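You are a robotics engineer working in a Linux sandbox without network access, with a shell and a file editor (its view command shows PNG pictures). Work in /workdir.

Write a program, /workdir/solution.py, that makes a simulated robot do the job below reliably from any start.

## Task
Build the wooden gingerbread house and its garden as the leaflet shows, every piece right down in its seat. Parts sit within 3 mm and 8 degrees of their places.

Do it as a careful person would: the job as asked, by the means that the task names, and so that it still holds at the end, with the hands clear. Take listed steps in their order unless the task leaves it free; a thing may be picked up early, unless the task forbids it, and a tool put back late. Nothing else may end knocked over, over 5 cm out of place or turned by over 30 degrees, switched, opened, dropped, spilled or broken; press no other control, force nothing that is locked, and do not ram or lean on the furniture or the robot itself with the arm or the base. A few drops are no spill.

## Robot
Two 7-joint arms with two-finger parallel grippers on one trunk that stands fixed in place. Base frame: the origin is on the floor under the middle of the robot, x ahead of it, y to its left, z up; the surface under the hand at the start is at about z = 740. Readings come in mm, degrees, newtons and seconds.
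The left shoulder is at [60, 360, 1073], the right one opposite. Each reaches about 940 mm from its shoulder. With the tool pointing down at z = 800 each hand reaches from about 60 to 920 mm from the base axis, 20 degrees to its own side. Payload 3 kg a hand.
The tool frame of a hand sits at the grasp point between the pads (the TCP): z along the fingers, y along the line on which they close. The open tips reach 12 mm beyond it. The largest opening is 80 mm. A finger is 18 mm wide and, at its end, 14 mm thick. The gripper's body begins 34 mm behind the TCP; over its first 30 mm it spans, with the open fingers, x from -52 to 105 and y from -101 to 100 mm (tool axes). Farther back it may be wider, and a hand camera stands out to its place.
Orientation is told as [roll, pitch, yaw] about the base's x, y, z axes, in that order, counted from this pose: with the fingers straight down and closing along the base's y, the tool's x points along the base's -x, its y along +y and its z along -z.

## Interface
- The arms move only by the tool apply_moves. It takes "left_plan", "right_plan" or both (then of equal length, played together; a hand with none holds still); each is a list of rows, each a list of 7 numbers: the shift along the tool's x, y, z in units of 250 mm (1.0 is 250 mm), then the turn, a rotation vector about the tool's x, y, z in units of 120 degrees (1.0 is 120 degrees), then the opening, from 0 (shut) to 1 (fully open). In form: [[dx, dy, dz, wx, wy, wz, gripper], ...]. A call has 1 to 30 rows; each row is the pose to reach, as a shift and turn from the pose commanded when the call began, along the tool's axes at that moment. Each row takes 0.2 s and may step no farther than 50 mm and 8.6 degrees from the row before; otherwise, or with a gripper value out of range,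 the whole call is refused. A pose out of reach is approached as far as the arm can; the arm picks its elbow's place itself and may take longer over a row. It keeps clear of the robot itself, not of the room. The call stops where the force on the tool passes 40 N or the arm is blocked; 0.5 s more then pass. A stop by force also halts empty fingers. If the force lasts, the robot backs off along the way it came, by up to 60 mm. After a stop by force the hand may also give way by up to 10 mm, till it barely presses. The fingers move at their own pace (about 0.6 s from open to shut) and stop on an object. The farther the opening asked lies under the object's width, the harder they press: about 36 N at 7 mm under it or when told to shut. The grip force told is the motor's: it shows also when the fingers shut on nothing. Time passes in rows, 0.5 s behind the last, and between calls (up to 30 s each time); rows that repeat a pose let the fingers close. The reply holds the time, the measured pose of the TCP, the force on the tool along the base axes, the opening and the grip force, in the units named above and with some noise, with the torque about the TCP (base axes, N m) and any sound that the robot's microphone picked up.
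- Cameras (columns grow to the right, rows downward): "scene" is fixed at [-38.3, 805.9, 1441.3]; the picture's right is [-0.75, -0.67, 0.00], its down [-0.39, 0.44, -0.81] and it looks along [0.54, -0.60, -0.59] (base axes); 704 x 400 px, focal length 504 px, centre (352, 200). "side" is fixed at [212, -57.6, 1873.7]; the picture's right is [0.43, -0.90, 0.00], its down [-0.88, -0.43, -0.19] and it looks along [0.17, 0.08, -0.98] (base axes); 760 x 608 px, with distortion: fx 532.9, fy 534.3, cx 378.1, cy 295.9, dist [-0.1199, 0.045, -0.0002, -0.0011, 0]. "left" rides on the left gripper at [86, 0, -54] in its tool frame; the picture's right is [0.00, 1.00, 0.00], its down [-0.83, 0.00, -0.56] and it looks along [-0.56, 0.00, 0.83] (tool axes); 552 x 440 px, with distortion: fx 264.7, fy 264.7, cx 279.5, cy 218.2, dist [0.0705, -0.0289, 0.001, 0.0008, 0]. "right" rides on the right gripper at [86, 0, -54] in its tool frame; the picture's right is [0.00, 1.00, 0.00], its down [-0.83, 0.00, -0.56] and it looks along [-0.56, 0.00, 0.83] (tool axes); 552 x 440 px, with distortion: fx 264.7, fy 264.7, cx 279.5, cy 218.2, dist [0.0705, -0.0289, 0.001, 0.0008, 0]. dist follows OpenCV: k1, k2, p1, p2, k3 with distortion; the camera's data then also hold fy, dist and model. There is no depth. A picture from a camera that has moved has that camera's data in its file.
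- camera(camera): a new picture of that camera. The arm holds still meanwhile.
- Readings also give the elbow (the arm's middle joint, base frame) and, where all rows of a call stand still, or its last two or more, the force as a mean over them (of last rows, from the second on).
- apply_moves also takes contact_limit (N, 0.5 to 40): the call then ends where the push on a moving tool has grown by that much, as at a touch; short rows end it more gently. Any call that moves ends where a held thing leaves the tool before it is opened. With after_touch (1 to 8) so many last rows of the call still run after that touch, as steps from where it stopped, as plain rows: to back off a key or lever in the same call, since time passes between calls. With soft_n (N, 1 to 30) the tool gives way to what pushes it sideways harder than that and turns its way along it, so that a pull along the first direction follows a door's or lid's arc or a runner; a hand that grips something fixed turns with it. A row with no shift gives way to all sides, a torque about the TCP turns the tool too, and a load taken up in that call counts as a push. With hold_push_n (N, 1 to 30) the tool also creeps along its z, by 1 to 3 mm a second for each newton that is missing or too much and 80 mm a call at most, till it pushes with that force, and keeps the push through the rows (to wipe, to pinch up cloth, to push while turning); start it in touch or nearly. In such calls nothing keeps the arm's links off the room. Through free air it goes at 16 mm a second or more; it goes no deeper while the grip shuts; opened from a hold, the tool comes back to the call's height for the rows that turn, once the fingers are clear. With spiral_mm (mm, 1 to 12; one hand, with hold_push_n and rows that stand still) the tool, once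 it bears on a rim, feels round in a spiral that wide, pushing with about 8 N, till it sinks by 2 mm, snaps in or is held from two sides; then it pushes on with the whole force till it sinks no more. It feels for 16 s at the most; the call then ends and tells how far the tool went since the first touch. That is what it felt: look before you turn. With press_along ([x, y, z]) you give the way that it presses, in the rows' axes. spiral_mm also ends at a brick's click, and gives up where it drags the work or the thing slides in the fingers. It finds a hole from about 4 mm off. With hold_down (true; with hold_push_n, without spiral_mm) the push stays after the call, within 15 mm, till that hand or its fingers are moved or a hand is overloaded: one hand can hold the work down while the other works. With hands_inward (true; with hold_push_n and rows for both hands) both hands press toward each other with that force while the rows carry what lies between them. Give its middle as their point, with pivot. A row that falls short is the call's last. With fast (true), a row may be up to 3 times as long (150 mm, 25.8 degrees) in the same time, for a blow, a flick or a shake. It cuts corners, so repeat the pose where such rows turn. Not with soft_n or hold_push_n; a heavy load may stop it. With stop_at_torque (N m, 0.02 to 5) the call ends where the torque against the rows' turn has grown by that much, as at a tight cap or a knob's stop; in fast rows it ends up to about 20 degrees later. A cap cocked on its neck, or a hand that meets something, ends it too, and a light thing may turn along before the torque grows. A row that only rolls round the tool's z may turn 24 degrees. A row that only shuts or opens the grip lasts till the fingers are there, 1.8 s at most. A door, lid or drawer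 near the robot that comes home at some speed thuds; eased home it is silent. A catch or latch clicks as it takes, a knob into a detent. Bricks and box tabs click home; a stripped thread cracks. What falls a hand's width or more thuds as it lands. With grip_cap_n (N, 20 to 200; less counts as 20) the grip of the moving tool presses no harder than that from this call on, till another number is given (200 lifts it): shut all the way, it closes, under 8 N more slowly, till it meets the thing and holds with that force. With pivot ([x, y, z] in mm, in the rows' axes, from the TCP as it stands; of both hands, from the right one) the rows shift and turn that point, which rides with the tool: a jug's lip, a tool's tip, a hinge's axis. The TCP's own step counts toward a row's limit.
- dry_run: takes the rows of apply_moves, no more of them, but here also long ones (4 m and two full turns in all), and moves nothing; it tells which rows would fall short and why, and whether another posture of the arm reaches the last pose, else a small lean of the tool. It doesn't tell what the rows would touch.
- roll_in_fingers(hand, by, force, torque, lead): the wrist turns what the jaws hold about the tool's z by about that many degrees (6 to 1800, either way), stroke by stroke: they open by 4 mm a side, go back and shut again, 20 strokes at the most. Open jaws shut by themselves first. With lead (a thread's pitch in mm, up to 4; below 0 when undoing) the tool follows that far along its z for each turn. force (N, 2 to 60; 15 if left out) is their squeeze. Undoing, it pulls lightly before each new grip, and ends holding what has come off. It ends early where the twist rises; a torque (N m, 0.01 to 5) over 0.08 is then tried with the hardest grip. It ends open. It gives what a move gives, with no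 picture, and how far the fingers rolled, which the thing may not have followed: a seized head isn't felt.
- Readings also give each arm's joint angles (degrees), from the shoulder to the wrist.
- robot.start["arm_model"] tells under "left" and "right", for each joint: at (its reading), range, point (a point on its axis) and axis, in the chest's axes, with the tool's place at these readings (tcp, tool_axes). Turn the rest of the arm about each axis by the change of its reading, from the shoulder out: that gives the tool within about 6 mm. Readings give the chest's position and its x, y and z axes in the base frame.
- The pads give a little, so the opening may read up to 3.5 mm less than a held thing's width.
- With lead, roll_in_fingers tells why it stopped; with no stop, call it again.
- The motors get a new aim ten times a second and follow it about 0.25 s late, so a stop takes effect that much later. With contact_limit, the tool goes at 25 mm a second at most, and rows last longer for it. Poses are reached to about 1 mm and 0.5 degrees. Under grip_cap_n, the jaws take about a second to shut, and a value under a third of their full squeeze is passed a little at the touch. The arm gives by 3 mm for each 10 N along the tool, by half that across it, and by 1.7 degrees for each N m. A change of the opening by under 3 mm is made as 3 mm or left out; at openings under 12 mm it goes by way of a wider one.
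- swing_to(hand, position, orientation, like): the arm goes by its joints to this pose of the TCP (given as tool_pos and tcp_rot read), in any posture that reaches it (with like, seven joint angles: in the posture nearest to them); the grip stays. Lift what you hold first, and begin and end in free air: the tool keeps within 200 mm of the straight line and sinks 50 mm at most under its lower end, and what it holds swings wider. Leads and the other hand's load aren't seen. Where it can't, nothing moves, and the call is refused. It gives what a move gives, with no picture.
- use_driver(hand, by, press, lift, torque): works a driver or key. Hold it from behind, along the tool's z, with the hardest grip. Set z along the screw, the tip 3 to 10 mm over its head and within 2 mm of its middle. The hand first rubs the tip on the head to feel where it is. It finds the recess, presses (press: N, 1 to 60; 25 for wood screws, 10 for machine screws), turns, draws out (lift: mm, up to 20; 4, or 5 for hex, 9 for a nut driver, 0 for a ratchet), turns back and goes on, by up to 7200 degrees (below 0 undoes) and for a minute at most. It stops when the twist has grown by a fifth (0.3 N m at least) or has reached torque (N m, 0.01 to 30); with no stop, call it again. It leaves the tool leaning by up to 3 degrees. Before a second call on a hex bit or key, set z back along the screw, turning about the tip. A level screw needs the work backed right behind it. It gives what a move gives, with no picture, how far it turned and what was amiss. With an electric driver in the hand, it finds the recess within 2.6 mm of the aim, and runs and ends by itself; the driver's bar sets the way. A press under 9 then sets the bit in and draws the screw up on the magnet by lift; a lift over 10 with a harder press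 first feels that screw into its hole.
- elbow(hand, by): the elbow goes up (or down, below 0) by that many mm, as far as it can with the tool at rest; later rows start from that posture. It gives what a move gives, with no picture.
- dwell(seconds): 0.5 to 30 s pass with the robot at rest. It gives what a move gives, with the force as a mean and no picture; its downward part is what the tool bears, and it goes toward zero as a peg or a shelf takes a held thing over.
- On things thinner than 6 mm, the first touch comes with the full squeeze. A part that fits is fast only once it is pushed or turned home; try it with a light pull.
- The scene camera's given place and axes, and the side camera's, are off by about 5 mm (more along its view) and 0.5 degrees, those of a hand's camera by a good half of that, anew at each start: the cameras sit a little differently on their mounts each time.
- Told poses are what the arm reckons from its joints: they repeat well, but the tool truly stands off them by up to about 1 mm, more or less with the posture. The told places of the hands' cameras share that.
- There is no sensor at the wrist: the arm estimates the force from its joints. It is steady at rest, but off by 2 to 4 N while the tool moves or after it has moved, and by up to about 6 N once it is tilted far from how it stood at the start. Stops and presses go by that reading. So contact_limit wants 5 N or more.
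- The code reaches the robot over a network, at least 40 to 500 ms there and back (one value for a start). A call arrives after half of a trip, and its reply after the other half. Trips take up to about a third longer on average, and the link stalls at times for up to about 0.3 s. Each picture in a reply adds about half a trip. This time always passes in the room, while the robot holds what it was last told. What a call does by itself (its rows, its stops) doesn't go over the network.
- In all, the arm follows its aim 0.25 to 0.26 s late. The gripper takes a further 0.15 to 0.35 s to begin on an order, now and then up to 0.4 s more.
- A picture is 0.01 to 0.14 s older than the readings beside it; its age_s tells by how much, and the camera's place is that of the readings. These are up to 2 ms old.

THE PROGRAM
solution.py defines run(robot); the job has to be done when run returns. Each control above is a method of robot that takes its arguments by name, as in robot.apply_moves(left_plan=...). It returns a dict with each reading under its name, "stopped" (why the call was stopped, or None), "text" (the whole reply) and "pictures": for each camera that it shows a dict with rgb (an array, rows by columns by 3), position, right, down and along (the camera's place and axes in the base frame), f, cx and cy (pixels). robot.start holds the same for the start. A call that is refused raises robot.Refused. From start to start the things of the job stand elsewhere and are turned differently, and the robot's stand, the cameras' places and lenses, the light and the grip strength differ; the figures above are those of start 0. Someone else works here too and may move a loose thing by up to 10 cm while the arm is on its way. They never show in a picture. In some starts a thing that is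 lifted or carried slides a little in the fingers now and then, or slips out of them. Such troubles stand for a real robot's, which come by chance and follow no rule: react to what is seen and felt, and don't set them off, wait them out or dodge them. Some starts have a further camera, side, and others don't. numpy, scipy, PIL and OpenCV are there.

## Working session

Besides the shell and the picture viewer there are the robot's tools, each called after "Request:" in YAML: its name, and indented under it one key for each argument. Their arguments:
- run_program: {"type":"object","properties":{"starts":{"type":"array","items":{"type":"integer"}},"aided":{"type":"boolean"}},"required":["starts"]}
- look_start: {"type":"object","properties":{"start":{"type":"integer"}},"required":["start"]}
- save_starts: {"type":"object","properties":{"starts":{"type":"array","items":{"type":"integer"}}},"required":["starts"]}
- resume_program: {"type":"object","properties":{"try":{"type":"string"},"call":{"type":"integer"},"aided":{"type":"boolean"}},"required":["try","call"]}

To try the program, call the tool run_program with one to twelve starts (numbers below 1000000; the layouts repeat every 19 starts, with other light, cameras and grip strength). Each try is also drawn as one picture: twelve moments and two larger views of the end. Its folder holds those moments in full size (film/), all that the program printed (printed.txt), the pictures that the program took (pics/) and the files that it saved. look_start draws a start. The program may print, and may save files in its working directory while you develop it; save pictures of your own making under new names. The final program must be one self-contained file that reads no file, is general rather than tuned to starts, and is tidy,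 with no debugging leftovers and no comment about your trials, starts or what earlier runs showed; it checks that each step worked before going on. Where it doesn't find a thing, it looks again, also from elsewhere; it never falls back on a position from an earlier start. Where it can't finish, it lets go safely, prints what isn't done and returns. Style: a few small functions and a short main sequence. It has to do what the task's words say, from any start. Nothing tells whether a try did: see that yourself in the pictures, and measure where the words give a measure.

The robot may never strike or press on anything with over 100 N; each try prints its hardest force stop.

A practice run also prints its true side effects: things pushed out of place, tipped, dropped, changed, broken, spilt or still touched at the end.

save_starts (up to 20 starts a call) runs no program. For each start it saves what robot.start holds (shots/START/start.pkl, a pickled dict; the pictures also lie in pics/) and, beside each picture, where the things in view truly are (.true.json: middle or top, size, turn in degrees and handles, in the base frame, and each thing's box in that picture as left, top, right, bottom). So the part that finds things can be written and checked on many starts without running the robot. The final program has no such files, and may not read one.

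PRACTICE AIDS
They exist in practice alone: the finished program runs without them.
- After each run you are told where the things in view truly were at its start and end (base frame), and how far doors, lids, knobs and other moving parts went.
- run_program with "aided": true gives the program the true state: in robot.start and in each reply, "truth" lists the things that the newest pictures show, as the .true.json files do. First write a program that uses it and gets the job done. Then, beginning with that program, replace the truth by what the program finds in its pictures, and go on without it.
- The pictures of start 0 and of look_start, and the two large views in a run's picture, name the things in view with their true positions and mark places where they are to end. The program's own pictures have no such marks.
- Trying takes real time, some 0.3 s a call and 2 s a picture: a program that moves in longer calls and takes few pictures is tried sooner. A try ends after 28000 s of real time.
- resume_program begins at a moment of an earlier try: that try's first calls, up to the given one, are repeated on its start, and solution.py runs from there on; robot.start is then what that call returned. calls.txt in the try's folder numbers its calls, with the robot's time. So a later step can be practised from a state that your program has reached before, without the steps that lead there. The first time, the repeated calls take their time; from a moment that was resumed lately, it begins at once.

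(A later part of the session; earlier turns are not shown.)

```bash
cd /workdir/dev; cat p1_geo.py p2_models.py
```

```text
"""Builds the wooden gingerbread house and its garden in the leaflet's order.

Lengths are in mm and angles in degrees; poses are 4 x 4 matrices in the base frame unless named otherwise.
"""
import collections
import contextlib
import copy
import dataclasses
import functools
import itertools

import cv2
import numpy as np
from scipy.ndimage import maximum_filter1d
from scipy.spatial import ConvexHull
from scipy.spatial.transform import Rotation

X, Y, Z = np.eye(3)
RANDOM = np.random.default_rng(0)


class Trouble(Exception):
    """A step did not work out."""


class Slip(Trouble):
    """A held part is no longer in the fingers."""


# ---------------------------------------------------------------- poses and solids

def pose(position=(0, 0, 0), rotation=None):
    result = np.eye(4)
    result[:3, 3] = position
    if rotation is not None:
        result[:3, :3] = rotation
    return result


def shift(x=0.0, y=0.0, z=0.0):
    return pose((x, y, z))


def turn(axis, degrees):
    return pose(rotation=cv2.Rodrigues(np.radians(degrees) * np.asarray(axis, float))[0])


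def inverse(frame):
    return pose(-frame[:3, :3].T @ frame[:3, 3], frame[:3, :3].T)


def apply(frame, points):
    return points @ frame[:3, :3].T + frame[:3, 3]


def twist(frame):
    """The shift and the rotation vector of a pose."""
    return np.r_[frame[:3, 3], Rotation.from_matrix(frame[:3, :3]).as_rotvec(degrees=True)]


def untwist(six):
    return shift(*six[:3]) @ turn(six[3:], 1)


def unit(vectors):
    return vectors / (np.linalg.norm(vectors, axis=-1, keepdims=True) + 1e-12)


def dot(a, b):
    return np.einsum('...i,...i->...', a, b)


def box(xs, ys, zs):
    return np.array(list(itertools.product(*[(-s, s) if np.isscalar(s) else s for s in (xs, ys, zs)])), float)


def slab(outline, half=3.0):
    """A plate with this outline in x and z."""
    return np.array([(x, y, z) for x, z in outline for y in (-half, half)], float)


def circle(x, y, radius, corners=24):
    angles = np.arange(corners) * 2 * np.pi / corners
    return np.c_[x + radius * np.cos(angles), y + radius * np.sin(angles)]


def rectangle(x, y, half_x, half_y):
    return np.array([(-1, -1), (1, -1), (1, 1), (-1, 1)]) * (half_x, half_y) + (x, y)


def lathe(profile):
    return np.array([(*point, z) for radius, z in profile for point in circle(0, 0, radius)])


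def dome(radius, foot, top):
    return lathe([(radius, foot)] + [(radius * np.cos(a), top - radius + radius * np.sin(a))
                                     for a in np.radians([0, 18, 36, 54, 72, 86])])


def peg(half_x, half_y, length, chamfer=1.0):
    return np.r_[box(half_x, half_y, (chamfer - length, 0)), box(half_x - chamfer, half_y - chamfer, (-length, 0))]


class Solids:
    """A union of convex bodies, each given by its corners."""

    def __init__(self, bodies):
        self.hulls = [ConvexHull(corners) for corners in bodies]
        planes = [np.unique(hull.equations.round(5) + 0.0, axis=0) for hull in self.hulls]
        self.planes = np.concatenate(planes)
        self.first = np.cumsum([0] + [len(p) for p in planes[:-1]])
        self.corners = np.concatenate([hull.points[hull.vertices] for hull in self.hulls])
        self.middle = (self.corners.min(0) + self.corners.max(0)) / 2
        self.radius = np.linalg.norm(self.corners - self.middle, axis=1).max()

    def distances(self, points):
        """Each point's distance from each body, below zero inside."""
        return np.maximum.reduceat(points @ self.planes[:, :3].T + self.planes[:, 3], self.first, axis=1)

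    def entry(self, eye, points, margin=-0.15):
        """After what share of the way from the eye to each point these bodies, grown by the margin, are met; else 1."""
        rays = points - eye
        share = np.clip(dot(self.middle - eye, rays) / dot(rays, rays), 0, 1)
        near = np.linalg.norm(eye + rays * share[:, None] - self.middle, axis=1) < self.radius + 3
        rate = rays[near] @ self.planes[:, :3].T + 1e-9
        cross = -(self.planes[:, :3] @ eye + self.planes[:, 3] - margin) / rate
        enter = np.maximum.reduceat(np.where(rate < 0, cross, 0), self.first, axis=1)
        leave = np.minimum.reduceat(np.where(rate > 0, cross, 1), self.first, axis=1)
        result = np.ones(len(points))
        result[near] = np.where(enter < leave, enter, 1).min(1, initial=1)
        return result


class Shape(Solids):
    """Coloured bodies and the marks on them, with points spread over their faces and edges.

    A mark is (frame, outline, sign): an anticlockwise outline in that frame's x-y plane, with
    sign 1 where its inside is the lighter and -1 where it is the darker.
    """

    def __init__(self, bodies, marks=(), step=2.0):
        super().__init__([corners for _, corners in bodies])
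        self.step = step
        faces = [self._face_points(k, colour) for k, (colour, _) in enumerate(bodies)]
        self.points, self.normals, self.colours = map(np.concatenate, zip(*faces))
        edges = [self._edge_points(k) for k in range(len(bodies))] + [self._mark_points(*mark) for mark in marks]
        self.edges, self.tangents, self.left, self.right, self.signs = map(np.concatenate, zip(*edges))
        self.steps, self.colour = np.full(len(self.edges), step), np.bincount(self.colours).argmax()
        self.cloud = np.r_[self.corners, self.edges[self.signs == 0], self.points]
        self.cloud = self.cloud[np.unique(np.round(self.cloud / 3), axis=0, return_index=True)[1]]

    def resting(self, down):
        """The pose in which the shape rests on the plane z = 0 with about this side down."""
        centre = np.average([hull.points.mean(0) for hull in self.hulls], 0, [hull.volume for hull in self.hulls])
        planes = ConvexHull(self.corners).equations
        depths = -(planes[:, :3] @ centre + planes[:, 3])
        face = np.argmax(planes[:, :3] @ down / depths)
        rotation = Rotation.align_vectors([-Z], [planes[face, :3]])[0].as_matrix()
        return pose(depths[face] * Z - rotation @ centre, rotation)

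    def marks_near(self, point, radius):
        """This shape with no edges but those of the marks round that point."""
        result, keep = copy.copy(self), (self.signs != 0) & (np.linalg.norm(self.edges - point, axis=1) < radius)
        for name in ('edges', 'tangents', 'left', 'right', 'signs', 'steps'):
            setattr(result, name, getattr(self, name)[keep])
        return result

    def _others(self, k, points):
        return np.delete(self.distances(points), k, axis=1).min(1, initial=9)

    def _face_points(self, k, colour):
        hull = self.hulls[k]
        triangles = hull.points[hull.simplices]
        areas = np.linalg.norm(np.cross(triangles[:, 1] - triangles[:, 0], triangles[:, 2] - triangles[:, 0]), axis=1)
        faces = RANDOM.choice(len(areas), int(hull.area / (2 * self.step) ** 2) + 1, p=areas / areas.sum())
        points = np.einsum('nk,nki->ni', RANDOM.dirichlet([1, 1, 1], len(faces)), triangles[faces])
        normals = hull.equations[faces, :3]
        keep = self._others(k, points + 0.1 * normals) > 0
        return points[keep], normals[keep], np.full(keep.sum(), colour)

    def _along(self, a, b):
        count = max(1, round(np.linalg.norm(b - a) / self.step))
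        return [(a + (b - a) * (i + 0.5) / count, unit(b - a)) for i in range(count)]

    def _edge_points(self, k):
        hull, rows = self.hulls[k], []
        for face, (corners, neighbours) in enumerate(zip(hull.simplices, hull.neighbors)):
            for opposite, other in enumerate(neighbours):
                left, right = hull.equations[[face, other], :3]
                if other > face and left @ right < 0.9999:
                    rows += [(*sample, left, right) for sample in self._along(*hull.points[np.delete(corners, opposite)])]
        points, tangents, left, right = map(np.array, zip(*rows))
        keep = self._others(k, points) > -0.05
        for face, other in ((left, right), (right, left)):
            beyond = points + 0.3 * unit(other - face * dot(face, other)[:, None])
            keep &= (self._others(k, beyond - 0.1 * face) > 0) | (self._others(k, beyond + 0.1 * face) < 0)
        return points[keep], tangents[keep], left[keep], right[keep], np.zeros(keep.sum())

    def _mark_points(self, frame, outline, sign):
        corners = apply(frame, np.c_[outline, np.zeros(len(outline))])
        rows = [sample for a, b in zip(corners, np.roll(corners, -1, 0)) for sample in self._along(a, b)]
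        points, tangents = map(np.array, zip(*rows))
        normals = np.tile(frame[:3, 2], (len(points), 1))
        return points, tangents, normals, normals, np.full(len(points), float(sign))


class Assembly(Shape):
    """Shapes that move as one, each given with its pose in the whole."""

    def __init__(self, members):
        Solids.__init__(self, [apply(frame, hull.points) for shape, frame in members for hull in shape.hulls])
        self.colour = members[0][0].colour
        for names, carry in ((('points', 'edges', 'cloud'), apply),
                             (('normals', 'tangents', 'left', 'right'), lambda frame, rows: rows @ frame[:3, :3].T),
                             (('colours', 'signs', 'steps'), lambda frame, rows: rows)):
            for name in names:
                setattr(self, name, np.concatenate([carry(frame, getattr(shape, name)) for shape, frame in members]))


# ---------------------------------------------------------------- the kit

TABLE_Z = 740.0
DECK = 18.0                     # thickness of the base board, the tray and the rack
SLOPE = 35.0                    # of the roof
WHITE, WOOD, BROWN, ICED, RED, PINK, GREEN, BLACK = range(8)
CHROMAS = np.array([(0.2, -0.21, 0.1), (0.36, -0.46, 0.1), (0.6, -0.62, 0.16), (0.44, -0.32, 0.17),
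                    (1.1, -0.27, 0.32), (0.7, 0.0, 0.3), (-0.55, -0.55, 0.32)])    # log r/g, log b/g against the table; spread
HALF_TURNS = [turn(Z, a) for a in (0, 180)]
QUARTER_TURNS = [turn(Z, a) for a in (0, 90, 180, 270)]
FACES = [turn(Z, a) @ shift(y=-3) @ turn(X, 90) for a in (0, 180)]


def mirrored(corners):
    return [corners, corners * (-1, 1, 1)]


def post_shape():
    column = np.r_[box((3.4, 10), (3.4, 10), (0, 68.5)), box((4.9, 10), (4.9, 10), (0, 70))]
    return Shape([(WHITE, box(5, 5, (0, 70))), (WHITE, peg(6, 6, 12))]
                 + [(WHITE, apply(quarter, column)) for quarter in QUARTER_TURNS])


def wall_shape():
    plate = slab([(-37.5, 0), (37.5, 0), (39.5, 2), (39.5, 86), (-39.5, 86), (-39.5, 2)])
    dots = [circle(x, z, 2.4, 8) for x in np.arange(-4, 5) * 7.0 for z in (7.5, 77)]
    return Shape([(BROWN, plate)], [(face, mark, 1) for face in FACES for mark in dots + [rectangle(0, 45, 19.8, 17.4)]])


def gable_shape():
    bodies = [slab([(-47.5, 0), (47.5, 0), (49.5, 2), (49.5, 72), (-49.5, 72), (-49.5, 2)]), box(7.4, 3, (72, 119.3))]
    bodies += mirrored(slab([(7.4, 72), (86.6, 72), (7.4, 127.5)]))
    bodies += mirrored(slab([(77.6, 72), (90, 72), (90, 81.2), (83.1, 86), (77.6, 78.3)]))
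    dots = [circle(side * (14.1 + 7.05 * k), 117.5 - 4.93 * k, 2.4, 8) for k in range(9) for side in (-1, 1)]
    dots += [circle(0, 84.5, 12.2), circle(-30, 30, 4, 12), circle(30, 30, 4, 12)]
    return Shape([(BROWN, body) for body in bodies], [(face, mark, 1) for face in FACES for mark in dots])


def beam_shape():
    keel = np.r_[box(7, 41.5, (-3, 0)), box(7, 39.5, (-6, 0))]
    return Shape([(WHITE, box(7, 60, (0, 20))), (WHITE, keel)], [(shift(z=20), rectangle(0, 0, 3.85, 3.85), -1)])


def roof_shape():
    keel = np.r_[box(30, 41.5, (-3, 0)), box(30, 39.5, (-6, 0))]
    rings = [(shift(z=6), circle(x, y, radius, 16), sign) for x in np.arange(-31.5, 32, 21) for y in range(-50, 51, 20)
             for radius, sign in ((9.5, 1), (8.1, -1))]
    return Shape([(ICED, box(42, 60, (0, 6))), (ICED, keel), (RED, dome(9, 6, 26))], rings, 2.5)


def chimney_shape():
    cap = np.array([(*point, z) for x, y in rectangle(0, 0, 10, 10) for radius, z in ((1.2, 28), (2, 29.2), (2, 33.8), (1.2, 35))
                    for point in circle(x, y, radius, 8)])
    return Shape([(RED, box(10, 10, (0.5, 28.5))), (WHITE, cap), (WHITE, peg(3.5, 3.5, 11.5) + 0.5 * Z)], step=1.5)


def lollipop_shape():
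    disc = apply(shift(z=63) @ turn(X, 90), lathe([(17, -5), (17, 5)]))
    return Shape([(PINK, disc), (WHITE, box(3.5, 3.5, (0, 47))), (WHITE, peg(3.5, 3.5, 12))], step=1.5)


def gumdrop_shape():
    body = lathe([(9, 0.45), (9, 11.8), (8.2, 14.6), (7, 17), (4.7, 18.9), (2.2, 20.2)])
    return Shape([(GREEN, body), (WOOD, lathe([(2.6, -12), (4.05, -11.55), (4.05, 0.45)]))], step=1.5)


def fence_shape():
    pickets = [slab([(x - 5.5, 16), (x + 5.5, 16), (x + 5.5, 28), (x, 34), (x - 5.5, 28)]) for x in (-22.5, -7.5, 7.5, 22.5)]
    return Shape([(RED, body) for body in [box(28, 3, (0, 16)), peg(20, 3, 12)] + pickets], step=1.5)


def deck_shape(colour, outline, holes):
    plate = np.array([(*point, z) for point in outline for z in (-DECK, 0)])
    return Shape([(colour, plate)], [(pose(), hole, -1) for hole in holes], 3.0)


HOLES = {'post': rectangle(0, 0, 6.35, 6.35), 'lollipop': rectangle(0, 0, 3.85, 3.85),
         'chimney': rectangle(0, 0, 3.85, 3.85), 'gumdrop': circle(0, 0, 4.35, 12), 'fence': rectangle(0, 0, 20.35, 3.35),
         'wall': rectangle(0, 0, 39.85, 3.35), 'gable': rectangle(0, 0, 49.85, 3.35)}
ROOF_SEAT = shift(7.4, 0, 127.5) @ turn(Y, SLOPE) @ shift(x=43.2)
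SEATS = {      # on the base board, in the leaflet's order; the garden lies toward -y
    'post': [shift(x, y) for y in (80, -10) for x in (-55, 55)],
    'wall': [shift(x, 35) @ turn(Z, 90) for x in (-55, 55)],
    'gable': [shift(0, y) for y in (80, -10)],
    'beam': [shift(0, 35, 119.3)],
    'roof': [shift(0, 35) @ half @ ROOF_SEAT for half in HALF_TURNS],
    'chimney': [shift(0, 35, 139.3)],
    'lollipop': [shift(x, -45) for x in (-106, 106)],
    'gumdrop': [shift(x, y) for y in (-47, -83) for x in (-27, 27)],
    'fence': [shift(x, -87) for x in (-88, 88)]}
ORDER = list(SEATS)
TRAY_SEATS = {'post': [shift(x, 35) for x in (-90, -30, 30, 90)], 'lollipop': [shift(x, 105) for x in (-50, 50)],
              'fence': [shift(x, -35) for x in (-75, 75)], 'chimney': [shift(0, -35)],
              'gumdrop': [shift(x, -105) for x in (-90, -30, 30, 90)]}
RACK_SEATS = {'wall': [shift(0, y, -13) for y in (-75, -25)], 'gable': [shift(0, y, -13) for y in (25, 75)]}


def holes(seats, kinds):
    return [HOLES[kind] + seat[:2, 3] for kind in kinds for seat in seats[kind]]


def board_shape():
    outline = np.concatenate([circle(x, y, 12) for x, y in rectangle(0, 0, 118, 93)])
    return deck_shape(WHITE, outline, holes(SEATS, ('post', 'lollipop', 'gumdrop', 'fence')))


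def leaflet_shape():
    return Shape([(WHITE, apply(turn(X, 60), box(210, (0, 297), (-1, 0)))), (WHITE, box(210, (4, 190), (0, 2)))], step=6.0)


SHAPES = {'post': post_shape(), 'wall': wall_shape(), 'gable': gable_shape(), 'beam': beam_shape(), 'roof': roof_shape(),
          'chimney': chimney_shape(), 'lollipop': lollipop_shape(), 'gumdrop': gumdrop_shape(), 'fence': fence_shape(),
          'board': board_shape(), 'leaflet': leaflet_shape(),
          'tray': deck_shape(WOOD, rectangle(0, 0, 120, 135), holes(TRAY_SEATS, TRAY_SEATS)),
          'rack': deck_shape(WOOD, rectangle(0, 0, 62.5, 100), holes(RACK_SEATS, RACK_SEATS))}
STOCK = {'board': [], 'tray': [(kind, seat) for kind in ('post', 'lollipop', 'fence') for seat in TRAY_SEATS[kind]],
         'rack': [(kind, seat) for kind in RACK_SEATS for seat in RACK_SEATS[kind]]}      # what each deck holds at first
FIXTURES, PLATES = ('tray', 'rack', 'board', 'leaflet'), ('wall', 'gable')
SYMMETRIES = {**dict.fromkeys(SEATS, HALF_TURNS), 'post': QUARTER_TURNS, 'chimney': QUARTER_TURNS,
              'gumdrop': [turn(Z, a) for a in range(0, 360, 10)]}
DOWN_SIDES = {**dict.fromkeys(('wall', 'gable', 'lollipop', 'fence'), [Y]),
              **dict.fromkeys(('post', 'beam', 'chimney'), [-Z, X, Z]),
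              'gumdrop': [-Z, X], 'roof': [-Z, Z + 0.5 * X, Z + 0.35 * Y]}
RESTS = {**{kind: np.array([SHAPES[kind].resting(side) for side in sides]) for kind, sides in DOWN_SIDES.items()},
         **dict.fromkeys(STOCK, shift(z=DECK)[None]), 'leaflet': pose()[None]}


# ---------------------------------------------------------------- the hand

OPEN = 80.0
DOWN = turn(Y, 180)             # the tool frame with the fingers straight down
MOUNT = shift(86, 0, -54) @ turn(Y, -34.2) @ turn(Z, 90)        # the hand's camera in the tool frame, as told
FINGER = Shape([(BLACK, box(9.3, (0, 14), (-7, 12))),
                (BLACK, np.r_[box(9.5, (8, 14), (-7, 0)), box(11, (12, 26), (-36, -22))])])
PALM = Shape([(BLACK, body) for body in (
    np.r_[box(22, 101, (-40, -34)), box(32, 104, (-112, -70))], box((-53, -28), 17, (-84, -43)), box(35, 92, (-152, -100)),
    slab([(73, -60), (92, -46), (110, -70), (90, -86)], 15), slab([(28, -86), (80, -68), (84, -78), (30, -99)], 7),
    lathe([(46, -100), (46, -295)]))], step=4.0)
WRIST = Solids([lathe([(42, -50), (55, -35), (55, 45)])[::2],      # z runs along the wrist's hinge, x toward the elbow
                np.r_[lathe([(55, 40), (55, 105), (42, 132)])[::2], apply(turn(Y, 90), lathe([(57, 250)]))[::2]]])
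PALM_FACE = Solids([box(22, 101, (-40, -34))])
PADS = Shape([(BLACK, apply(half, box(8.8, (39.8, 49), (-4.8, 9.9)))) for half in HALF_TURNS], step=1.0)       # when open


def finger_frames(width):
    return [half @ shift(y=width / 2) for half in HALF_TURNS]


def hand_bodies(width):
    return [(PALM, pose())] + [(FINGER, frame) for frame in finger_frames(width)]
```

```bash
cd /workdir/dev; cat p3_vision.py p4_arm.py
```

```text
# ---------------------------------------------------------------- pictures

def chroma(rgb):
    logs = np.log(rgb.astype(np.float32) + 12)
    return logs[..., ::2] - logs[..., 1:2]


class View:
    """A picture of a hand's camera, with the pose and the opening of that hand."""

    def __init__(self, picture, hand):
        self.hand, self.width = hand, hand.width
        self.image = cv2.GaussianBlur(picture['rgb'].astype(np.float32), (0, 0), 0.7)
        self.size = np.array(self.image.shape[1::-1])
        self.focal = np.array([picture['f'], picture['fy']], np.float32)
        self.centre = np.array([picture['cx'], picture['cy']], np.float32) - 0.5
        self.distortion = np.array(picture['dist'], np.float32)
        axes = Rotation.from_matrix(np.c_[picture['right'], picture['down'], picture['along']]).as_matrix()
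        self.tool = hand.offset @ pose(picture['position'], axes) @ inverse(MOUNT)

    @property
    def camera(self):
        return self.tool @ self.hand.mount

    def colours(self):
        """For each pixel and colour, 100 for a match down to -100 for none."""
        tints = chroma(self.image) - self.hand.tint.astype(np.float32)
        offs = [np.linalg.norm(tints - row[:2], axis=2) / row[2] for row in CHROMAS.astype(np.float32)]
        return np.dstack([(200 / (1 + off ** 4) - 100).astype(np.int8) for off in [*offs, self.image.max(2) / 80]])

    def grain(self):
        """For each pixel, a complex number with twice the angle of its gradient, and a size of 1 at a clear edge."""
        slopes = cv2.Sobel(self.image, -1, 1, 0, scale=1 / 8) + 1j * cv2.Sobel(self.image, -1, 0, 1, scale=1 / 8)
        grain = (slopes ** 2).sum(2) / ((np.abs(slopes) ** 2).sum(2) + 40)
        return cv2.GaussianBlur(grain.real, (0, 0), 1) + 1j * cv2.GaussianBlur(grain.imag, (0, 0), 1)

    def project(self, points):
        """Pixels of points in the camera's frame."""
        depth = np.maximum(points[..., 2], 1e-3)
        x, y = np.clip(points[..., 0] / depth, -1.6, 1.6), np.clip(points[..., 1] / depth, -1.6, 1.6)
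        k1, k2, p1, p2, k3 = self.distortion
        r2 = x * x + y * y
        radial = 1 + r2 * (k1 + r2 * (k2 + r2 * k3))
        bent = np.stack([x * radial + 2 * p1 * x * y + p2 * (r2 + 2 * x * x),
                         y * radial + 2 * p2 * x * y + p1 * (r2 + 2 * y * y)], -1)
        return (bent * self.focal + self.centre).astype(np.float32)

    def rays(self, pixels):
        """The directions in the base frame that the pixels look along, each 1 mm deep."""
        flat = cv2.undistortPoints(((pixels - self.centre) / self.focal)[:, None], np.eye(3), self.distortion)[:, 0]
        return np.c_[flat, np.ones(len(flat))] @ self.camera[:3, :3].T

    def meet(self, pixels, height):
        """The points at this height that the pixels show."""
        rays, eye = self.rays(pixels), self.camera[:3, 3]
        return eye + rays * ((height - eye[2]) / np.minimum(rays[:, 2], -1e-3))[:, None]

    def framed(self, pixels, border=4):
        return ((pixels > border) & (pixels < self.size - 1 - border)).all(-1)

    def entries(self, points, others, fingers=True):
        """For each of the other things and the hand's parts, how far along the way to each point it is met."""
        hand = [(FINGER, self.tool @ frame) for frame in finger_frames(self.width)] + [(PALM_FACE, self.tool)]
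        shares = [np.ones(len(points))]
        for solids, frame, margin in [(*o, -0.15) for o in others] + [(*o, 0.7) for o in hand * fingers]:
            shares.append(solids.entry((inverse(frame) @ self.camera)[:3, 3], apply(inverse(frame), points), margin))
        return np.array(shares)

    def shows(self, points, others=(), fingers=True):
        """Tells which points lie in the picture, clear of the hand and of other things."""
        seen = self.framed(self.project(apply(inverse(self.camera), points)))
        seen[seen] = self.entries(points[seen], others, fingers).min(0) >= 1
        return seen


class Evidence:
    """A view together with what the known things hide in it and what they account for."""

    def __init__(self, view, others=(), fingers=True):
        self.view = view
        grid = np.stack(np.meshgrid(*[np.arange(1.5, size + 2, 4) for size in view.size]), -1)
        shares = view.entries(view.camera[:3, 3] + 2000 * view.rays(grid.reshape(-1, 2)), others, fingers)
        self.depth = 2000 * shares.min(0).reshape(grid.shape[:2])
        nearest = shares.argmin(0).reshape(grid.shape[:2])
        self.colour = np.array([-1] + [shape.colour for shape, _ in others] + [-1] * 3)[nearest]
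        self.printed = np.isin(nearest, [k for k, (shape, _) in enumerate(others, 1) if shape is SHAPES['leaflet']])
        known = np.kron(self.printed, np.ones((4, 4), np.uint8))[:view.size[1], :view.size[0]].copy()
        for shape, frame in others:
            at, seen, _ = self.sample(apply(inverse(view.camera) @ frame, shape.edges[facing_edges(shape, frame, view)]))
            known[at[0][seen], at[1][seen]] = 1
        self.known_edges = cv2.dilate(known, np.ones((5, 5)))
        fresh = view.grain * (1 - np.float32(0.85) * self.known_edges)
        real, imaginary = (cv2.GaussianBlur(half, (0, 0), 4)[2::4, 2::4] for half in (fresh.real, fresh.imag))
        self.haze = (real + 1j * imaginary) / (np.hypot(real, imaginary) + 0.15)

    def sample(self, points):
        """The rows and columns of points in the camera's frame, whether they show, and whether a thing hides them."""
        pixels = self.view.project(points)
        column, row = np.moveaxis(np.clip(pixels + 0.5, 0, self.view.size - 1).astype(int), -1, 0)
        depth = self.depth[row // 4, column // 4]
        framed, clear = self.view.framed(pixels), points[..., 2] < depth + 6
        return (row, column), framed & clear, framed & ~clear & (depth > 110)

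    def colour_match(self, at, colours):
        match = self.view.colours[(*at, colours)] / np.float32(100)
        coarse = at[0] // 4, at[1] // 4
        return np.where((self.colour[coarse] == colours) | self.printed[coarse], np.minimum(match, 0.3), match)

    def grain(self, at, rough):
        if rough:
            return self.haze[at[0] // 4, at[1] // 4]
        return self.view.grain[at] * (1 - np.float32(0.7) * self.known_edges[at])

    def edge_spots(self, colour, count):
        """Pixels at random on unexplained edges of this colour, and for each another one along the edge."""
        tinted = cv2.dilate(np.uint8(self.view.colours[..., colour] > 0), np.ones((3, 3))) > 0
        rows, columns = np.nonzero(tinted & (np.abs(self.view.grain) > 0.35) & (self.known_edges == 0))
        spots = np.c_[columns, rows][self.depth[rows // 4, columns // 4] > 110]
        spots = np.r_[spots, [self.view.size // 2]]
        _, cells, crowds = np.unique(spots // 48 @ (1, 99), return_inverse=True, return_counts=True)
        spots = RANDOM.choice(spots, count, p=crowds[cells] ** -0.5 / (crowds ** 0.5).sum())
        along = 1j * np.sqrt(self.view.grain[spots[:, 1], spots[:, 0]]) * RANDOM.choice([-3, 3], count)
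        return spots, spots + np.c_[along.real, along.imag]


# ---------------------------------------------------------------- fitting shapes to edges

def facing_edges(shape, frame, view):
    """Numbers of the shape's edge points that are turned toward the camera or lie on the outline."""
    rays = unit(shape.edges - (inverse(frame) @ view.camera)[:3, 3])
    left, right = dot(shape.left, rays), dot(shape.right, rays)
    sharp = (dot(shape.left, shape.right) < 0.85) | (shape.signs != 0)
    facing = np.minimum(left, right) < np.where(shape.signs != 0, -0.25, 0)
    return np.flatnonzero(np.where(sharp, facing & (np.abs(dot(shape.tangents, rays)) < 0.97), left * right < 0))


def visible_edges(shape, frame, view, others=()):
    index = facing_edges(shape, frame, view)
    return index[view.shows(apply(frame, shape.edges[index]), [(shape, frame), *others], shape is not PADS)]


def match_edges(shape, frame, view, index, reach):
    """Looks across each edge point for the picture's edge, up to reach pixels away.

    Gives the points and their cross directions in the shape's frame, the mm to a pixel,
    the offsets found in pixels and a weight for each.
    """
    to_camera = inverse(view.camera) @ frame
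    points, sums = shape.edges[index], shape.left[index] + shape.right[index]
    rays = unit(points - inverse(to_camera)[:3, 3])
    smooth = (dot(shape.left, shape.right)[index] >= 0.85) & (shape.signs[index] == 0)
    across = unit(np.where(smooth[:, None], sums - rays * dot(sums, rays)[:, None], np.cross(rays, shape.tangents[index])))
    seen = apply(to_camera, points)
    pixels = view.project(seen)
    stride = view.project(seen + 0.2 * across @ to_camera[:3, :3].T) - pixels
    scale = 0.2 / (np.linalg.norm(stride, axis=1) + 1e-9)
    offsets = np.arange(-reach - 1, reach + 1.1, 0.5, dtype=np.float32)
    maps = pixels[:, None] + unit(stride)[:, None] * offsets[:, None]
    profile = cv2.remap(view.image, maps.astype(np.float32), None, cv2.INTER_CUBIC, borderMode=cv2.BORDER_REPLICATE)
    change = profile[:, 2:] - profile[:, :-2]
    slope = np.linalg.norm(change, axis=2)
    before, peak, after = slope[:, :-2], slope[:, 1:-1], slope[:, 2:]
    allowed = (peak >= before) & (peak > after) & (shape.signs[index, None] * change[:, 1:-1].sum(2) <= 0)
    strength = peak ** 2 / (peak ** 2 + 8.0 ** 2) * allowed
    strongest = np.argmax(strength * peak ** 0.25 * np.exp(-(offsets[2:-2] / reach) ** 2), axis=1)
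    at = np.arange(len(strongest)), strongest
    fraction = (after[at] - before[at]) / (2 * (2 * peak[at] - before[at] - after[at]) + 1e-6)
    return points, across, scale, offsets[2:-2][strongest] + 0.5 * np.clip(fraction, -1, 1), strength[at]


def edge_equations(shape, frame, view, index, reach):
    """Weighted linear equations for the twist, in the shape's frame, that lays its edges on the picture's."""
    points, across, scale, offsets, strength = match_edges(shape, frame, view, index, reach)
    noise = 0.3 + 0.25 * reach
    weight = np.sqrt(strength / (1 + (offsets / (0.35 * reach)) ** 2) ** 2 * np.minimum(1, shape.steps[index] / scale / 3)) / noise
    rows = np.c_[across, np.radians(np.cross(points, across))] / scale[:, None]
    return rows * weight[:, None], offsets * weight, strength * (np.abs(offsets) < 1.2)


def adjoint(frame):
    """Turns a twist told in this frame into the same twist told in the outer one."""
    rotation = frame[:3, :3]
    return np.block([[rotation, np.radians(np.cross(frame[:3, 3], rotation.T).T)], [np.zeros((3, 3)), rotation]])


def fit(shape, guess, views, spread, axes=None, others=(), reaches=(6, 6, 4, 3, 2, 1.5, 1.5, 1.5), start=None):
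    """Fits a shape's pose to the edges in the views.

    The pose may differ from the guess by about spread: three shifts and three turns, told in the frame
    axes. Gives the pose and the share of the shape's edges that were found.
    """
    axes = pose(apply(guess, shape.middle)) if axes is None else axes
    six = np.zeros(6) if start is None else twist(inverse(axes) @ start @ inverse(guess) @ axes)
    for turn_number, reach in enumerate(reaches):
        frame = axes @ untwist(six) @ inverse(axes) @ guess
        if turn_number % 3 == 0:
            indices = [visible_edges(shape, frame, view, others) for view in views]
        parts = [edge_equations(shape, frame, view, index, reach) for view, index in zip(views, indices) if len(index) > 3]
        if not parts:
            return guess, 0.0
        rows, values, found = map(np.concatenate, zip(*parts))
        rows = rows @ adjoint(inverse(frame) @ axes @ shift(*six[:3]))
        prior = 1 / np.square(spread)
        six = six + np.linalg.solve(rows.T @ rows + np.diag(prior), rows.T @ values - prior * six)
    return axes @ untwist(six) @ inverse(axes) @ guess, found.sum() / (len(found) + 8)


def best(results):
    """Of results that each hold a pose and its score, the one with the highest score."""
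    return max(results, key=lambda result: result[1])


# ---------------------------------------------------------------- searching for shapes

def jittered(frames, pivot, spread, count):
    """Copies of the poses, each shifted and turned at random about that point of it."""
    frames = np.repeat(frames, count, axis=0)
    six = RANDOM.normal(size=(len(frames), 6)) * spread * (np.arange(len(frames)) % count > 0)[:, None]
    pivots = frames[:, :3, :3] @ pivot + frames[:, :3, 3]
    frames[:, :3, :3] = Rotation.from_rotvec(six[:, 3:], degrees=True).as_matrix() @ frames[:, :3, :3]
    frames[:, :3, 3] = pivots + six[:, :3] - frames[:, :3, :3] @ pivot
    return frames


def likeness(shape, frames, evidence, detail=90, rough=False):
    """How well the shape's colours and edges match the evidence, at each of many poses: 2.5 at best."""
    if len(frames) * detail > 60000:
        return np.concatenate([likeness(shape, half, evidence, detail, rough) for half in np.array_split(frames, 2)])
    faces = np.linspace(0, len(shape.points) - 1, detail).astype(int)
    edges = np.linspace(0, len(shape.edges) - 1, 2 * detail).astype(int)
    sharp = (dot(shape.left, shape.right)[edges] < 0.85) | (shape.signs[edges] != 0)
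    sums = np.zeros((4, len(frames)))
    for shown in evidence:
        view = shown.view
        local = (inverse(view.camera) @ frames).astype(np.float32)
        near = view.framed(view.project(local[:, :3, :3] @ shape.middle + local[:, :3, 3]), -shape.radius / 2)
        rotations, origins = local[near, :3, :3].transpose(0, 2, 1), local[near, None, :3, 3]

        def turned(vectors):
            return vectors.astype(np.float32) @ rotations

        points = turned(shape.points[faces]) + origins
        at, seen, hidden = shown.sample(points)
        weight = np.maximum(-dot(points, turned(shape.normals[faces])) / np.abs(points[..., 2] + 1e-3), 0)
        sums[:2, near] += dot(weight, seen * shown.colour_match(at, shape.colours[faces])), dot(weight, seen + 0.6 * hidden)
        points, tangents = turned(shape.edges[edges]) + origins, turned(shape.tangents[edges])
        at, seen, hidden = shown.sample(points)
        left, right = dot(points, turned(shape.left[edges])) < 0, dot(points, turned(shape.right[edges])) < 0
        weight = np.where(left != right, 1, 0.5 * (sharp & left))
        along = tangents[..., :2] * points[..., 2:] - points[..., :2] * tangents[..., 2:]
        doubled = (along[..., 0] - 1j * along[..., 1]) ** 2
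        match = -(shown.grain(at, rough) * doubled).real / (np.abs(doubled) + 1e-6)
        sums[2:, near] += dot(weight, seen * match), dot(weight, seen + 0.6 * hidden)
    return sums[0] / (sums[1] + detail / 16) + 1.5 * sums[2] / (sums[3] + detail / 9)


def climb(shape, frames, evidence, spread, keep=40, rounds=6):
    """Improves the likeliest of many poses by ever smaller random steps; gives them best first."""
    frames = frames[np.argsort(-likeness(shape, frames, evidence, 14, spread[0] > 3))[:40 * keep]]
    frames = frames[np.argsort(-likeness(shape, frames, evidence, 45, spread[0] > 3))]
    cells = np.c_[(frames[:, :3, :3] @ shape.middle + frames[:, :3, 3]) / (4 * spread[0]), 3 * frames[:, 2, 2]]
    frames = frames[np.sort(np.unique(np.c_[cells.round(), np.arange(len(frames)) % 2], axis=0, return_index=True)[1])[:keep]]
    for scale in np.geomspace(1, 0.1, rounds):
        brood = jittered(frames, shape.middle, scale * np.asarray(spread), 16)
        scores = likeness(shape, brood, evidence, 60, scale * spread[0] > 2).reshape(-1, 16)
        order = np.argsort(-scores.max(1))[:max(8, int(keep * (0.2 + scale)))]
        frames = brood[16 * order + scores.argmax(1)[order]]
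    return frames


def placed(rotations, points, where):
    """Poses with these rotations that bring the points to where they are seen."""
    frames = np.tile(pose(), (len(rotations), 1, 1))
    frames[:, :3, :3], frames[:, :3, 3] = rotations, where - dot(rotations, points[:, None])
    return frames


def resting_guesses(shape, rest, shown, count):
    """Poses at random in which the shape, resting as told, lays one of its level edges on an edge of its colour."""
    picks = RANDOM.choice(np.flatnonzero(np.abs(shape.tangents @ rest[2, :3]) < 0.2), count)
    points, tangents = apply(rest, shape.edges[picks]), shape.tangents[picks] @ rest[:3, :3].T
    here, ahead = (shown.view.meet(pixels, points[:, 2]) for pixels in shown.edge_spots(shape.colour, count))
    yaws = np.arctan2(*(ahead - here).T[1::-1]) - np.arctan2(tangents[:, 1], tangents[:, 0])
    return placed(Rotation.from_rotvec(yaws[:, None] * Z).as_matrix(), points, here) @ rest


def tumbled_guesses(shape, shown, count):
    """Poses at random in which the shape, turned anyhow, lays one of its edges on an edge of its colour."""
    picks = RANDOM.choice(np.flatnonzero(shape.signs == 0), count)
    spots, ahead = shown.edge_spots(shape.colour, count)
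    normals = unit(np.cross(shown.view.rays(spots), shown.view.rays(ahead)))
    rotations = Rotation.from_quat(RANDOM.normal(size=(count, 4)))
    tangents = rotations.apply(shape.tangents[picks])
    aligned = Rotation.from_rotvec(unit(np.cross(normals, tangents)) * np.arcsin(dot(normals, tangents))[:, None])
    rotations = (aligned * rotations).as_matrix()
    levels = TABLE_Z + np.where(RANDOM.random(count) < 0.2, RANDOM.uniform(0, 140, count), RANDOM.choice([0, DECK], count))
    heights = levels + dot(rotations[:, 2], shape.edges[picks]) - (rotations[:, 2] @ shape.corners.T).min(1)
    return placed(rotations, shape.edges[picks], shown.view.meet(spots, heights))


def calibrate(hand, views, shape, guess):
    """Refines where the hand's camera sits, from the pads and from a deck seen from many sides; gives the deck's pose."""
    spread = np.r_[[5, 5, 5, 0.5, 0.5, 0.5], [9, 9, 1, 0.03, 0.03, 3], [0.3, 0.3, 0.3, 0.03, 0.03, 0.03] * len(views)]
    errors, mount = np.zeros(len(spread)), hand.mount
    for reach in (8, 6, 4, 3, 2, 1.5, 1.5, 1.5):
        matrix, vector, sixes = np.diag(spread ** -2.0), -errors / spread ** 2, errors.reshape(-1, 6)
        for k, view in enumerate(map(copy.copy, views), 2):
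            view.tool = view.tool @ untwist(sixes[k])
            for target, frame in ((shape, guess @ untwist(sixes[1])), (PADS, view.tool)):
                index = visible_edges(target, frame, view)
                if len(index) > 10:
                    rows, values, _ = edge_equations(target, frame, view, index, reach)
                    full = np.zeros((len(rows), len(sixes), 6))
                    full[:, 0] = -rows @ adjoint(inverse(frame) @ view.tool)
                    if target is shape:
                        full[:, 1], full[:, k] = rows, full[:, 0]
                    full, weight = full.reshape(len(rows), -1), 1 if target is shape else 2 / len(views)
                    matrix, vector = matrix + weight * full.T @ full, vector + weight * full.T @ values
        errors = errors + np.linalg.solve(matrix, vector)
        hand.mount = untwist(errors[:6]) @ mount
    return guess @ untwist(errors[6:12])


def find_pads(hand, views):
    """Finds roughly where the hand's camera sits, from the pads of the open fingers; also the table's tint."""
    tints = np.concatenate([chroma(view.image[:280:4, ::4]).reshape(-1, 2) for view in views])
    blueness = tints[:, 1] - tints[:, 0]
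    hand.tint = np.median(tints[blueness > np.percentile(blueness, 92) - 0.12], axis=0)
    view = copy.copy(views[0])
    view.image = np.mean([other.image for other in views], axis=0)
    guesses = jittered(view.tool[None], np.zeros(3), [5, 5, 5, 0, 0, 0], 3000)
    frames = climb(PADS, guesses, [Evidence(view, fingers=False)], [1.5, 1.5, 1.5, 0, 0, 0], 20)
    hand.mount = inverse(frames[0]) @ view.camera


def table_bounds(views):
    """The least and the greatest x and y at which the views show the table's top."""
    points = []
    for view in views:
        plain = np.linalg.norm(chroma(view.image[::4, ::4]) - view.hand.tint, axis=2) < 0.07
        pixels = 4 * np.argwhere(cv2.erode(plain.astype(np.uint8), np.ones((3, 3))))[:, ::-1]
        points += [view.meet(pixels, TABLE_Z)[:, :2]] if len(pixels) else []
    return np.percentile(np.concatenate(points), [0.2, 99.8], axis=0)


# ---------------------------------------------------------------- the arms

class Chain:
    """The joints of an arm, for telling beforehand what it can reach."""

    def __init__(self, model, chest):
        self.at, self.limits = np.array(model['at']), np.array(model['range'])
        self.points, self.axes = apply(chest, np.array(model['point'])), unit(np.array(model['axis']) @ chest[:3, :3].T)
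        self.tool = chest @ pose(model['tcp'], Rotation.from_matrix(np.transpose(model['tool_axes'])).as_matrix())
        back, inward = -self.axes[0, 2] * self.axes[4], self.axes[0, 2] * self.axes[5]
        self.forearm = pose(self.points[5], Rotation.align_vectors([back, inward], [X, Z])[0].as_matrix())
        self.limits[3, 0] = 30          # beyond this the elbow turns over

    def forward(self, joints):
        """The tool's poses at many sets of joint angles, and their Jacobians."""
        frames, lines = np.tile(pose(), (len(joints), 1, 1)), []
        for point, axis, angles in zip(self.points, self.axes, (joints - self.at).T):
            lines.append((frames[:, :3, :3] @ point + frames[:, :3, 3], frames[:, :3, :3] @ axis))
            step = np.tile(pose(), (len(joints), 1, 1))
            step[:, :3, :3] = Rotation.from_rotvec(angles[:, None] * axis, degrees=True).as_matrix()
            step[:, :3, 3] = point - step[:, :3, :3] @ point
            frames = frames @ step
        frames = frames @ self.tool
        return frames, np.stack([np.c_[np.radians(np.cross(axis, frames[:, :3, 3] - point)), 4 * axis]
                                 for point, axis in lines], axis=2)

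    def wrist(self, tool, joints):
        """The pose of the forearm's end with the tool at this pose."""
        for k in (6, 5):
            tool = tool @ inverse(self.tool) @ shift(*self.points[k]) @ turn(self.axes[k], self.at[k] - joints[k]) \
                @ shift(*-self.points[k]) @ self.tool
        return tool @ inverse(self.tool) @ self.forearm

    def solve(self, targets):
        """Joint angles for many poses, and how many degrees each set keeps from the limits (below 0: out of reach)."""
        joints, margins = self._descend(targets, 0)
        tight = np.flatnonzero(margins < 10)
        if len(tight):
            others, room = self._descend(targets[tight], 55)
            better = room > margins[tight] + 3
            joints[tight[better]], margins[tight[better]] = others[better], room[better]
        return joints, margins

    def _descend(self, targets, swing):
        """Solves with the elbow up and swung out by about that angle."""
        bearing = np.degrees(np.arctan2(*(targets[:, :2, 3] - self.points[0, :2]).T[::-1]))
        yaw = np.degrees(np.arctan2(-targets[:, 0, 1], targets[:, 1, 1]))
        easy = np.tile([0.7 * swing, 25 + 0.3 * swing, -swing, 100, 0.4 * swing, 55, 0], (len(targets), 1))
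        easy[:, 0] += self.axes[0, 2] * bearing
        easy[:, 6] = (-self.axes[0, 2] * (yaw - bearing) + 225) % 360 - 225
        joints = easy.copy()
        for pull in np.r_[np.full(18, 0.2), np.zeros(8)]:
            frames, jacobians = self.forward(joints)
            turns = Rotation.from_matrix(targets[:, :3, :3] @ frames[:, :3, :3].transpose(0, 2, 1)).as_rotvec(degrees=True)
            errors = np.c_[targets[:, :3, 3] - frames[:, :3, 3], 4 * turns]
            roomy = np.clip(joints, self.limits[:, 0] + 25, self.limits[:, 1] - 25)
            drift = pull * ((easy - joints) * [0, 0, 0.6, 0, 0.2, 0, 0] + 3 * (roomy - joints))
            rest = errors - dot(jacobians, drift[:, None])
            gains = np.linalg.solve(jacobians @ jacobians.transpose(0, 2, 1) + 0.2 * np.eye(6), rest[..., None])
            joints = np.clip(joints + np.clip(drift + (gains * jacobians).sum(1), -12, 12), *self.limits.T)
        margins = np.minimum(joints - self.limits[:, 0], self.limits[:, 1] - joints).min(1)
        return joints, np.where(np.linalg.norm(errors, axis=1) < 1, margins, -1)


def interpolated(poses, step):
    """Poses along these, at most step mm and 7.5 degrees apart, without the first."""
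    result = []
    for start, end in zip(poses, poses[1:]):
        six = twist(inverse(start) @ end)
        count = int(max(np.linalg.norm(six[:3]) / step, np.linalg.norm(six[3:]) / 7.5)) + 1
        result += [start @ untwist(six * (k + 1) / count) for k in range(count)]
    return result


class Hand:
    """One arm with its gripper and its camera."""

    def __init__(self, robot, side):
        self.robot, self.side, self.sign = robot, side, 1 if side == 'left' else -1
        chest = pose(robot.start['chest position'], np.transpose(robot.start['chest axes']))
        self.chain = Chain(robot.start['arm_model'][side], chest)
        self.mount, self.tint, self.offset, self.bias = MOUNT, np.zeros(2), pose(), pose()
        self.opening, self.load, self.grip = OPEN, None, None
        self.hold, self.doubt = None, 0     # the load's pose in the hand since it last moved there, and how far it may be off
        self.read(robot.start)

    def read(self, reply, step=None):
        """Takes in the readings after a call that was to make this step; tells whether it ran to its end.

        Rows count from the commanded pose, about which the readings scatter; so that pose is tracked by a running mean.
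        """
        rotation = Rotation.from_euler('xyz', reply[self.side + '_tcp_rot'], degrees=True).as_matrix()
        self.reading = pose(reply[self.side + '_tool_pos'], rotation) @ DOWN
        self.width, self.joints = reply[self.side + '_width'], np.array(reply[self.side + '_joint angles'])
        miss = twist(inverse(self.reading) @ self.commanded @ step) if step is not None else np.full(6, 9)
        self.stopped = reply['stopped'] or 'the arm leant on something' * ('leant on' in reply['text'])
        ended = not self.stopped and np.abs(miss).max() < 4
        doubt = self.gain + 0.08 + (np.linalg.norm(twist(step) * (1, 1, 1, 4, 4, 4)) / 150) ** 2 if ended else 1e6
        self.gain, self.commanded = doubt / (doubt + 1), self.reading @ untwist(miss / (doubt + 1))
        if self.load and (self.width < 2 or 'left the tool' in self.stopped):
            raise Slip(f'the {self.load.kind} slipped out of the fingers')
        return ended

    @property
    def frame(self):
        return self.offset @ self.reading @ self.bias

    @property
    def aim(self):
        return self.offset @ self.commanded @ self.bias

    @property
    def bodies(self):
        return [(shape, self.frame @ frame) for shape, frame in hand_bodies(self.width)]

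    def look(self):
        view = View(self.robot.camera(camera=self.side)['pictures'][self.side], self)
        self.bias = inverse(self.offset @ self.reading) @ view.tool
        return view

    def plan(self, poses):
        rows = [np.zeros(6)]
        for target in poses:
            row = twist(inverse(self.aim) @ target)
            row[3:] = min(row[3:], row[3:] - 360 * unit(row[3:]), key=lambda turns: np.linalg.norm(turns - rows[-1][3:]))
            rows.append(row)
        return {self.side + '_plan': [[*map(float, row / (250, 250, 250, 120, 120, 120)), self.opening / OPEN] for row in rows[1:]]}

    def reaches(self, poses):
        try:
            return 'fall short' not in self.robot.dry_run(**self.plan(poses))['text']
        except self.robot.Refused:
            return False

    def move(self, *poses, step=40, **options):
        """Goes through the poses; tells whether nothing stopped it."""
        poses = interpolated([self.aim, *poses], step)
        return all(self.read(self.robot.apply_moves(**self.plan(rows), **options), inverse(self.aim) @ rows[-1])
                   for rows in [poses[k:k + 22] for k in range(0, len(poses), 22)])

    def slide(self, vector, step, limit):
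        """Shifts the hand, till the force on it grows by the limit; tells whether it went all the way."""
        return self.move(shift(*vector) @ self.aim, step=step, contact_limit=limit)

    def press(self, direction, **options):
        """Presses steadily in this direction for a second, or for as long as a spiral search takes."""
        self.read(self.robot.apply_moves(**self.plan([self.aim] * 5), hold_push_n=10,
                                         press_along=(direction @ self.frame[:3, :3]).tolist(), **options))

    def set_opening(self, opening):
        self.opening = min(opening, OPEN)
        self.move(self.aim, self.aim)

    def relax(self):
        """Brings the arm back to its easy posture, with the hand where it is."""
        easy = self.chain.solve(self.frame[None])[0][0]
        if np.abs(self.joints - easy).max() > 25:
            angles = Rotation.from_matrix((self.reading @ DOWN)[:3, :3]).as_euler('xyz', degrees=True)
            with contextlib.suppress(self.robot.Refused):
                self.read(self.robot.swing_to(hand=self.side, position=self.reading[:3, 3].tolist(),
                                              orientation=angles.tolist(), like=easy.tolist()))
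```

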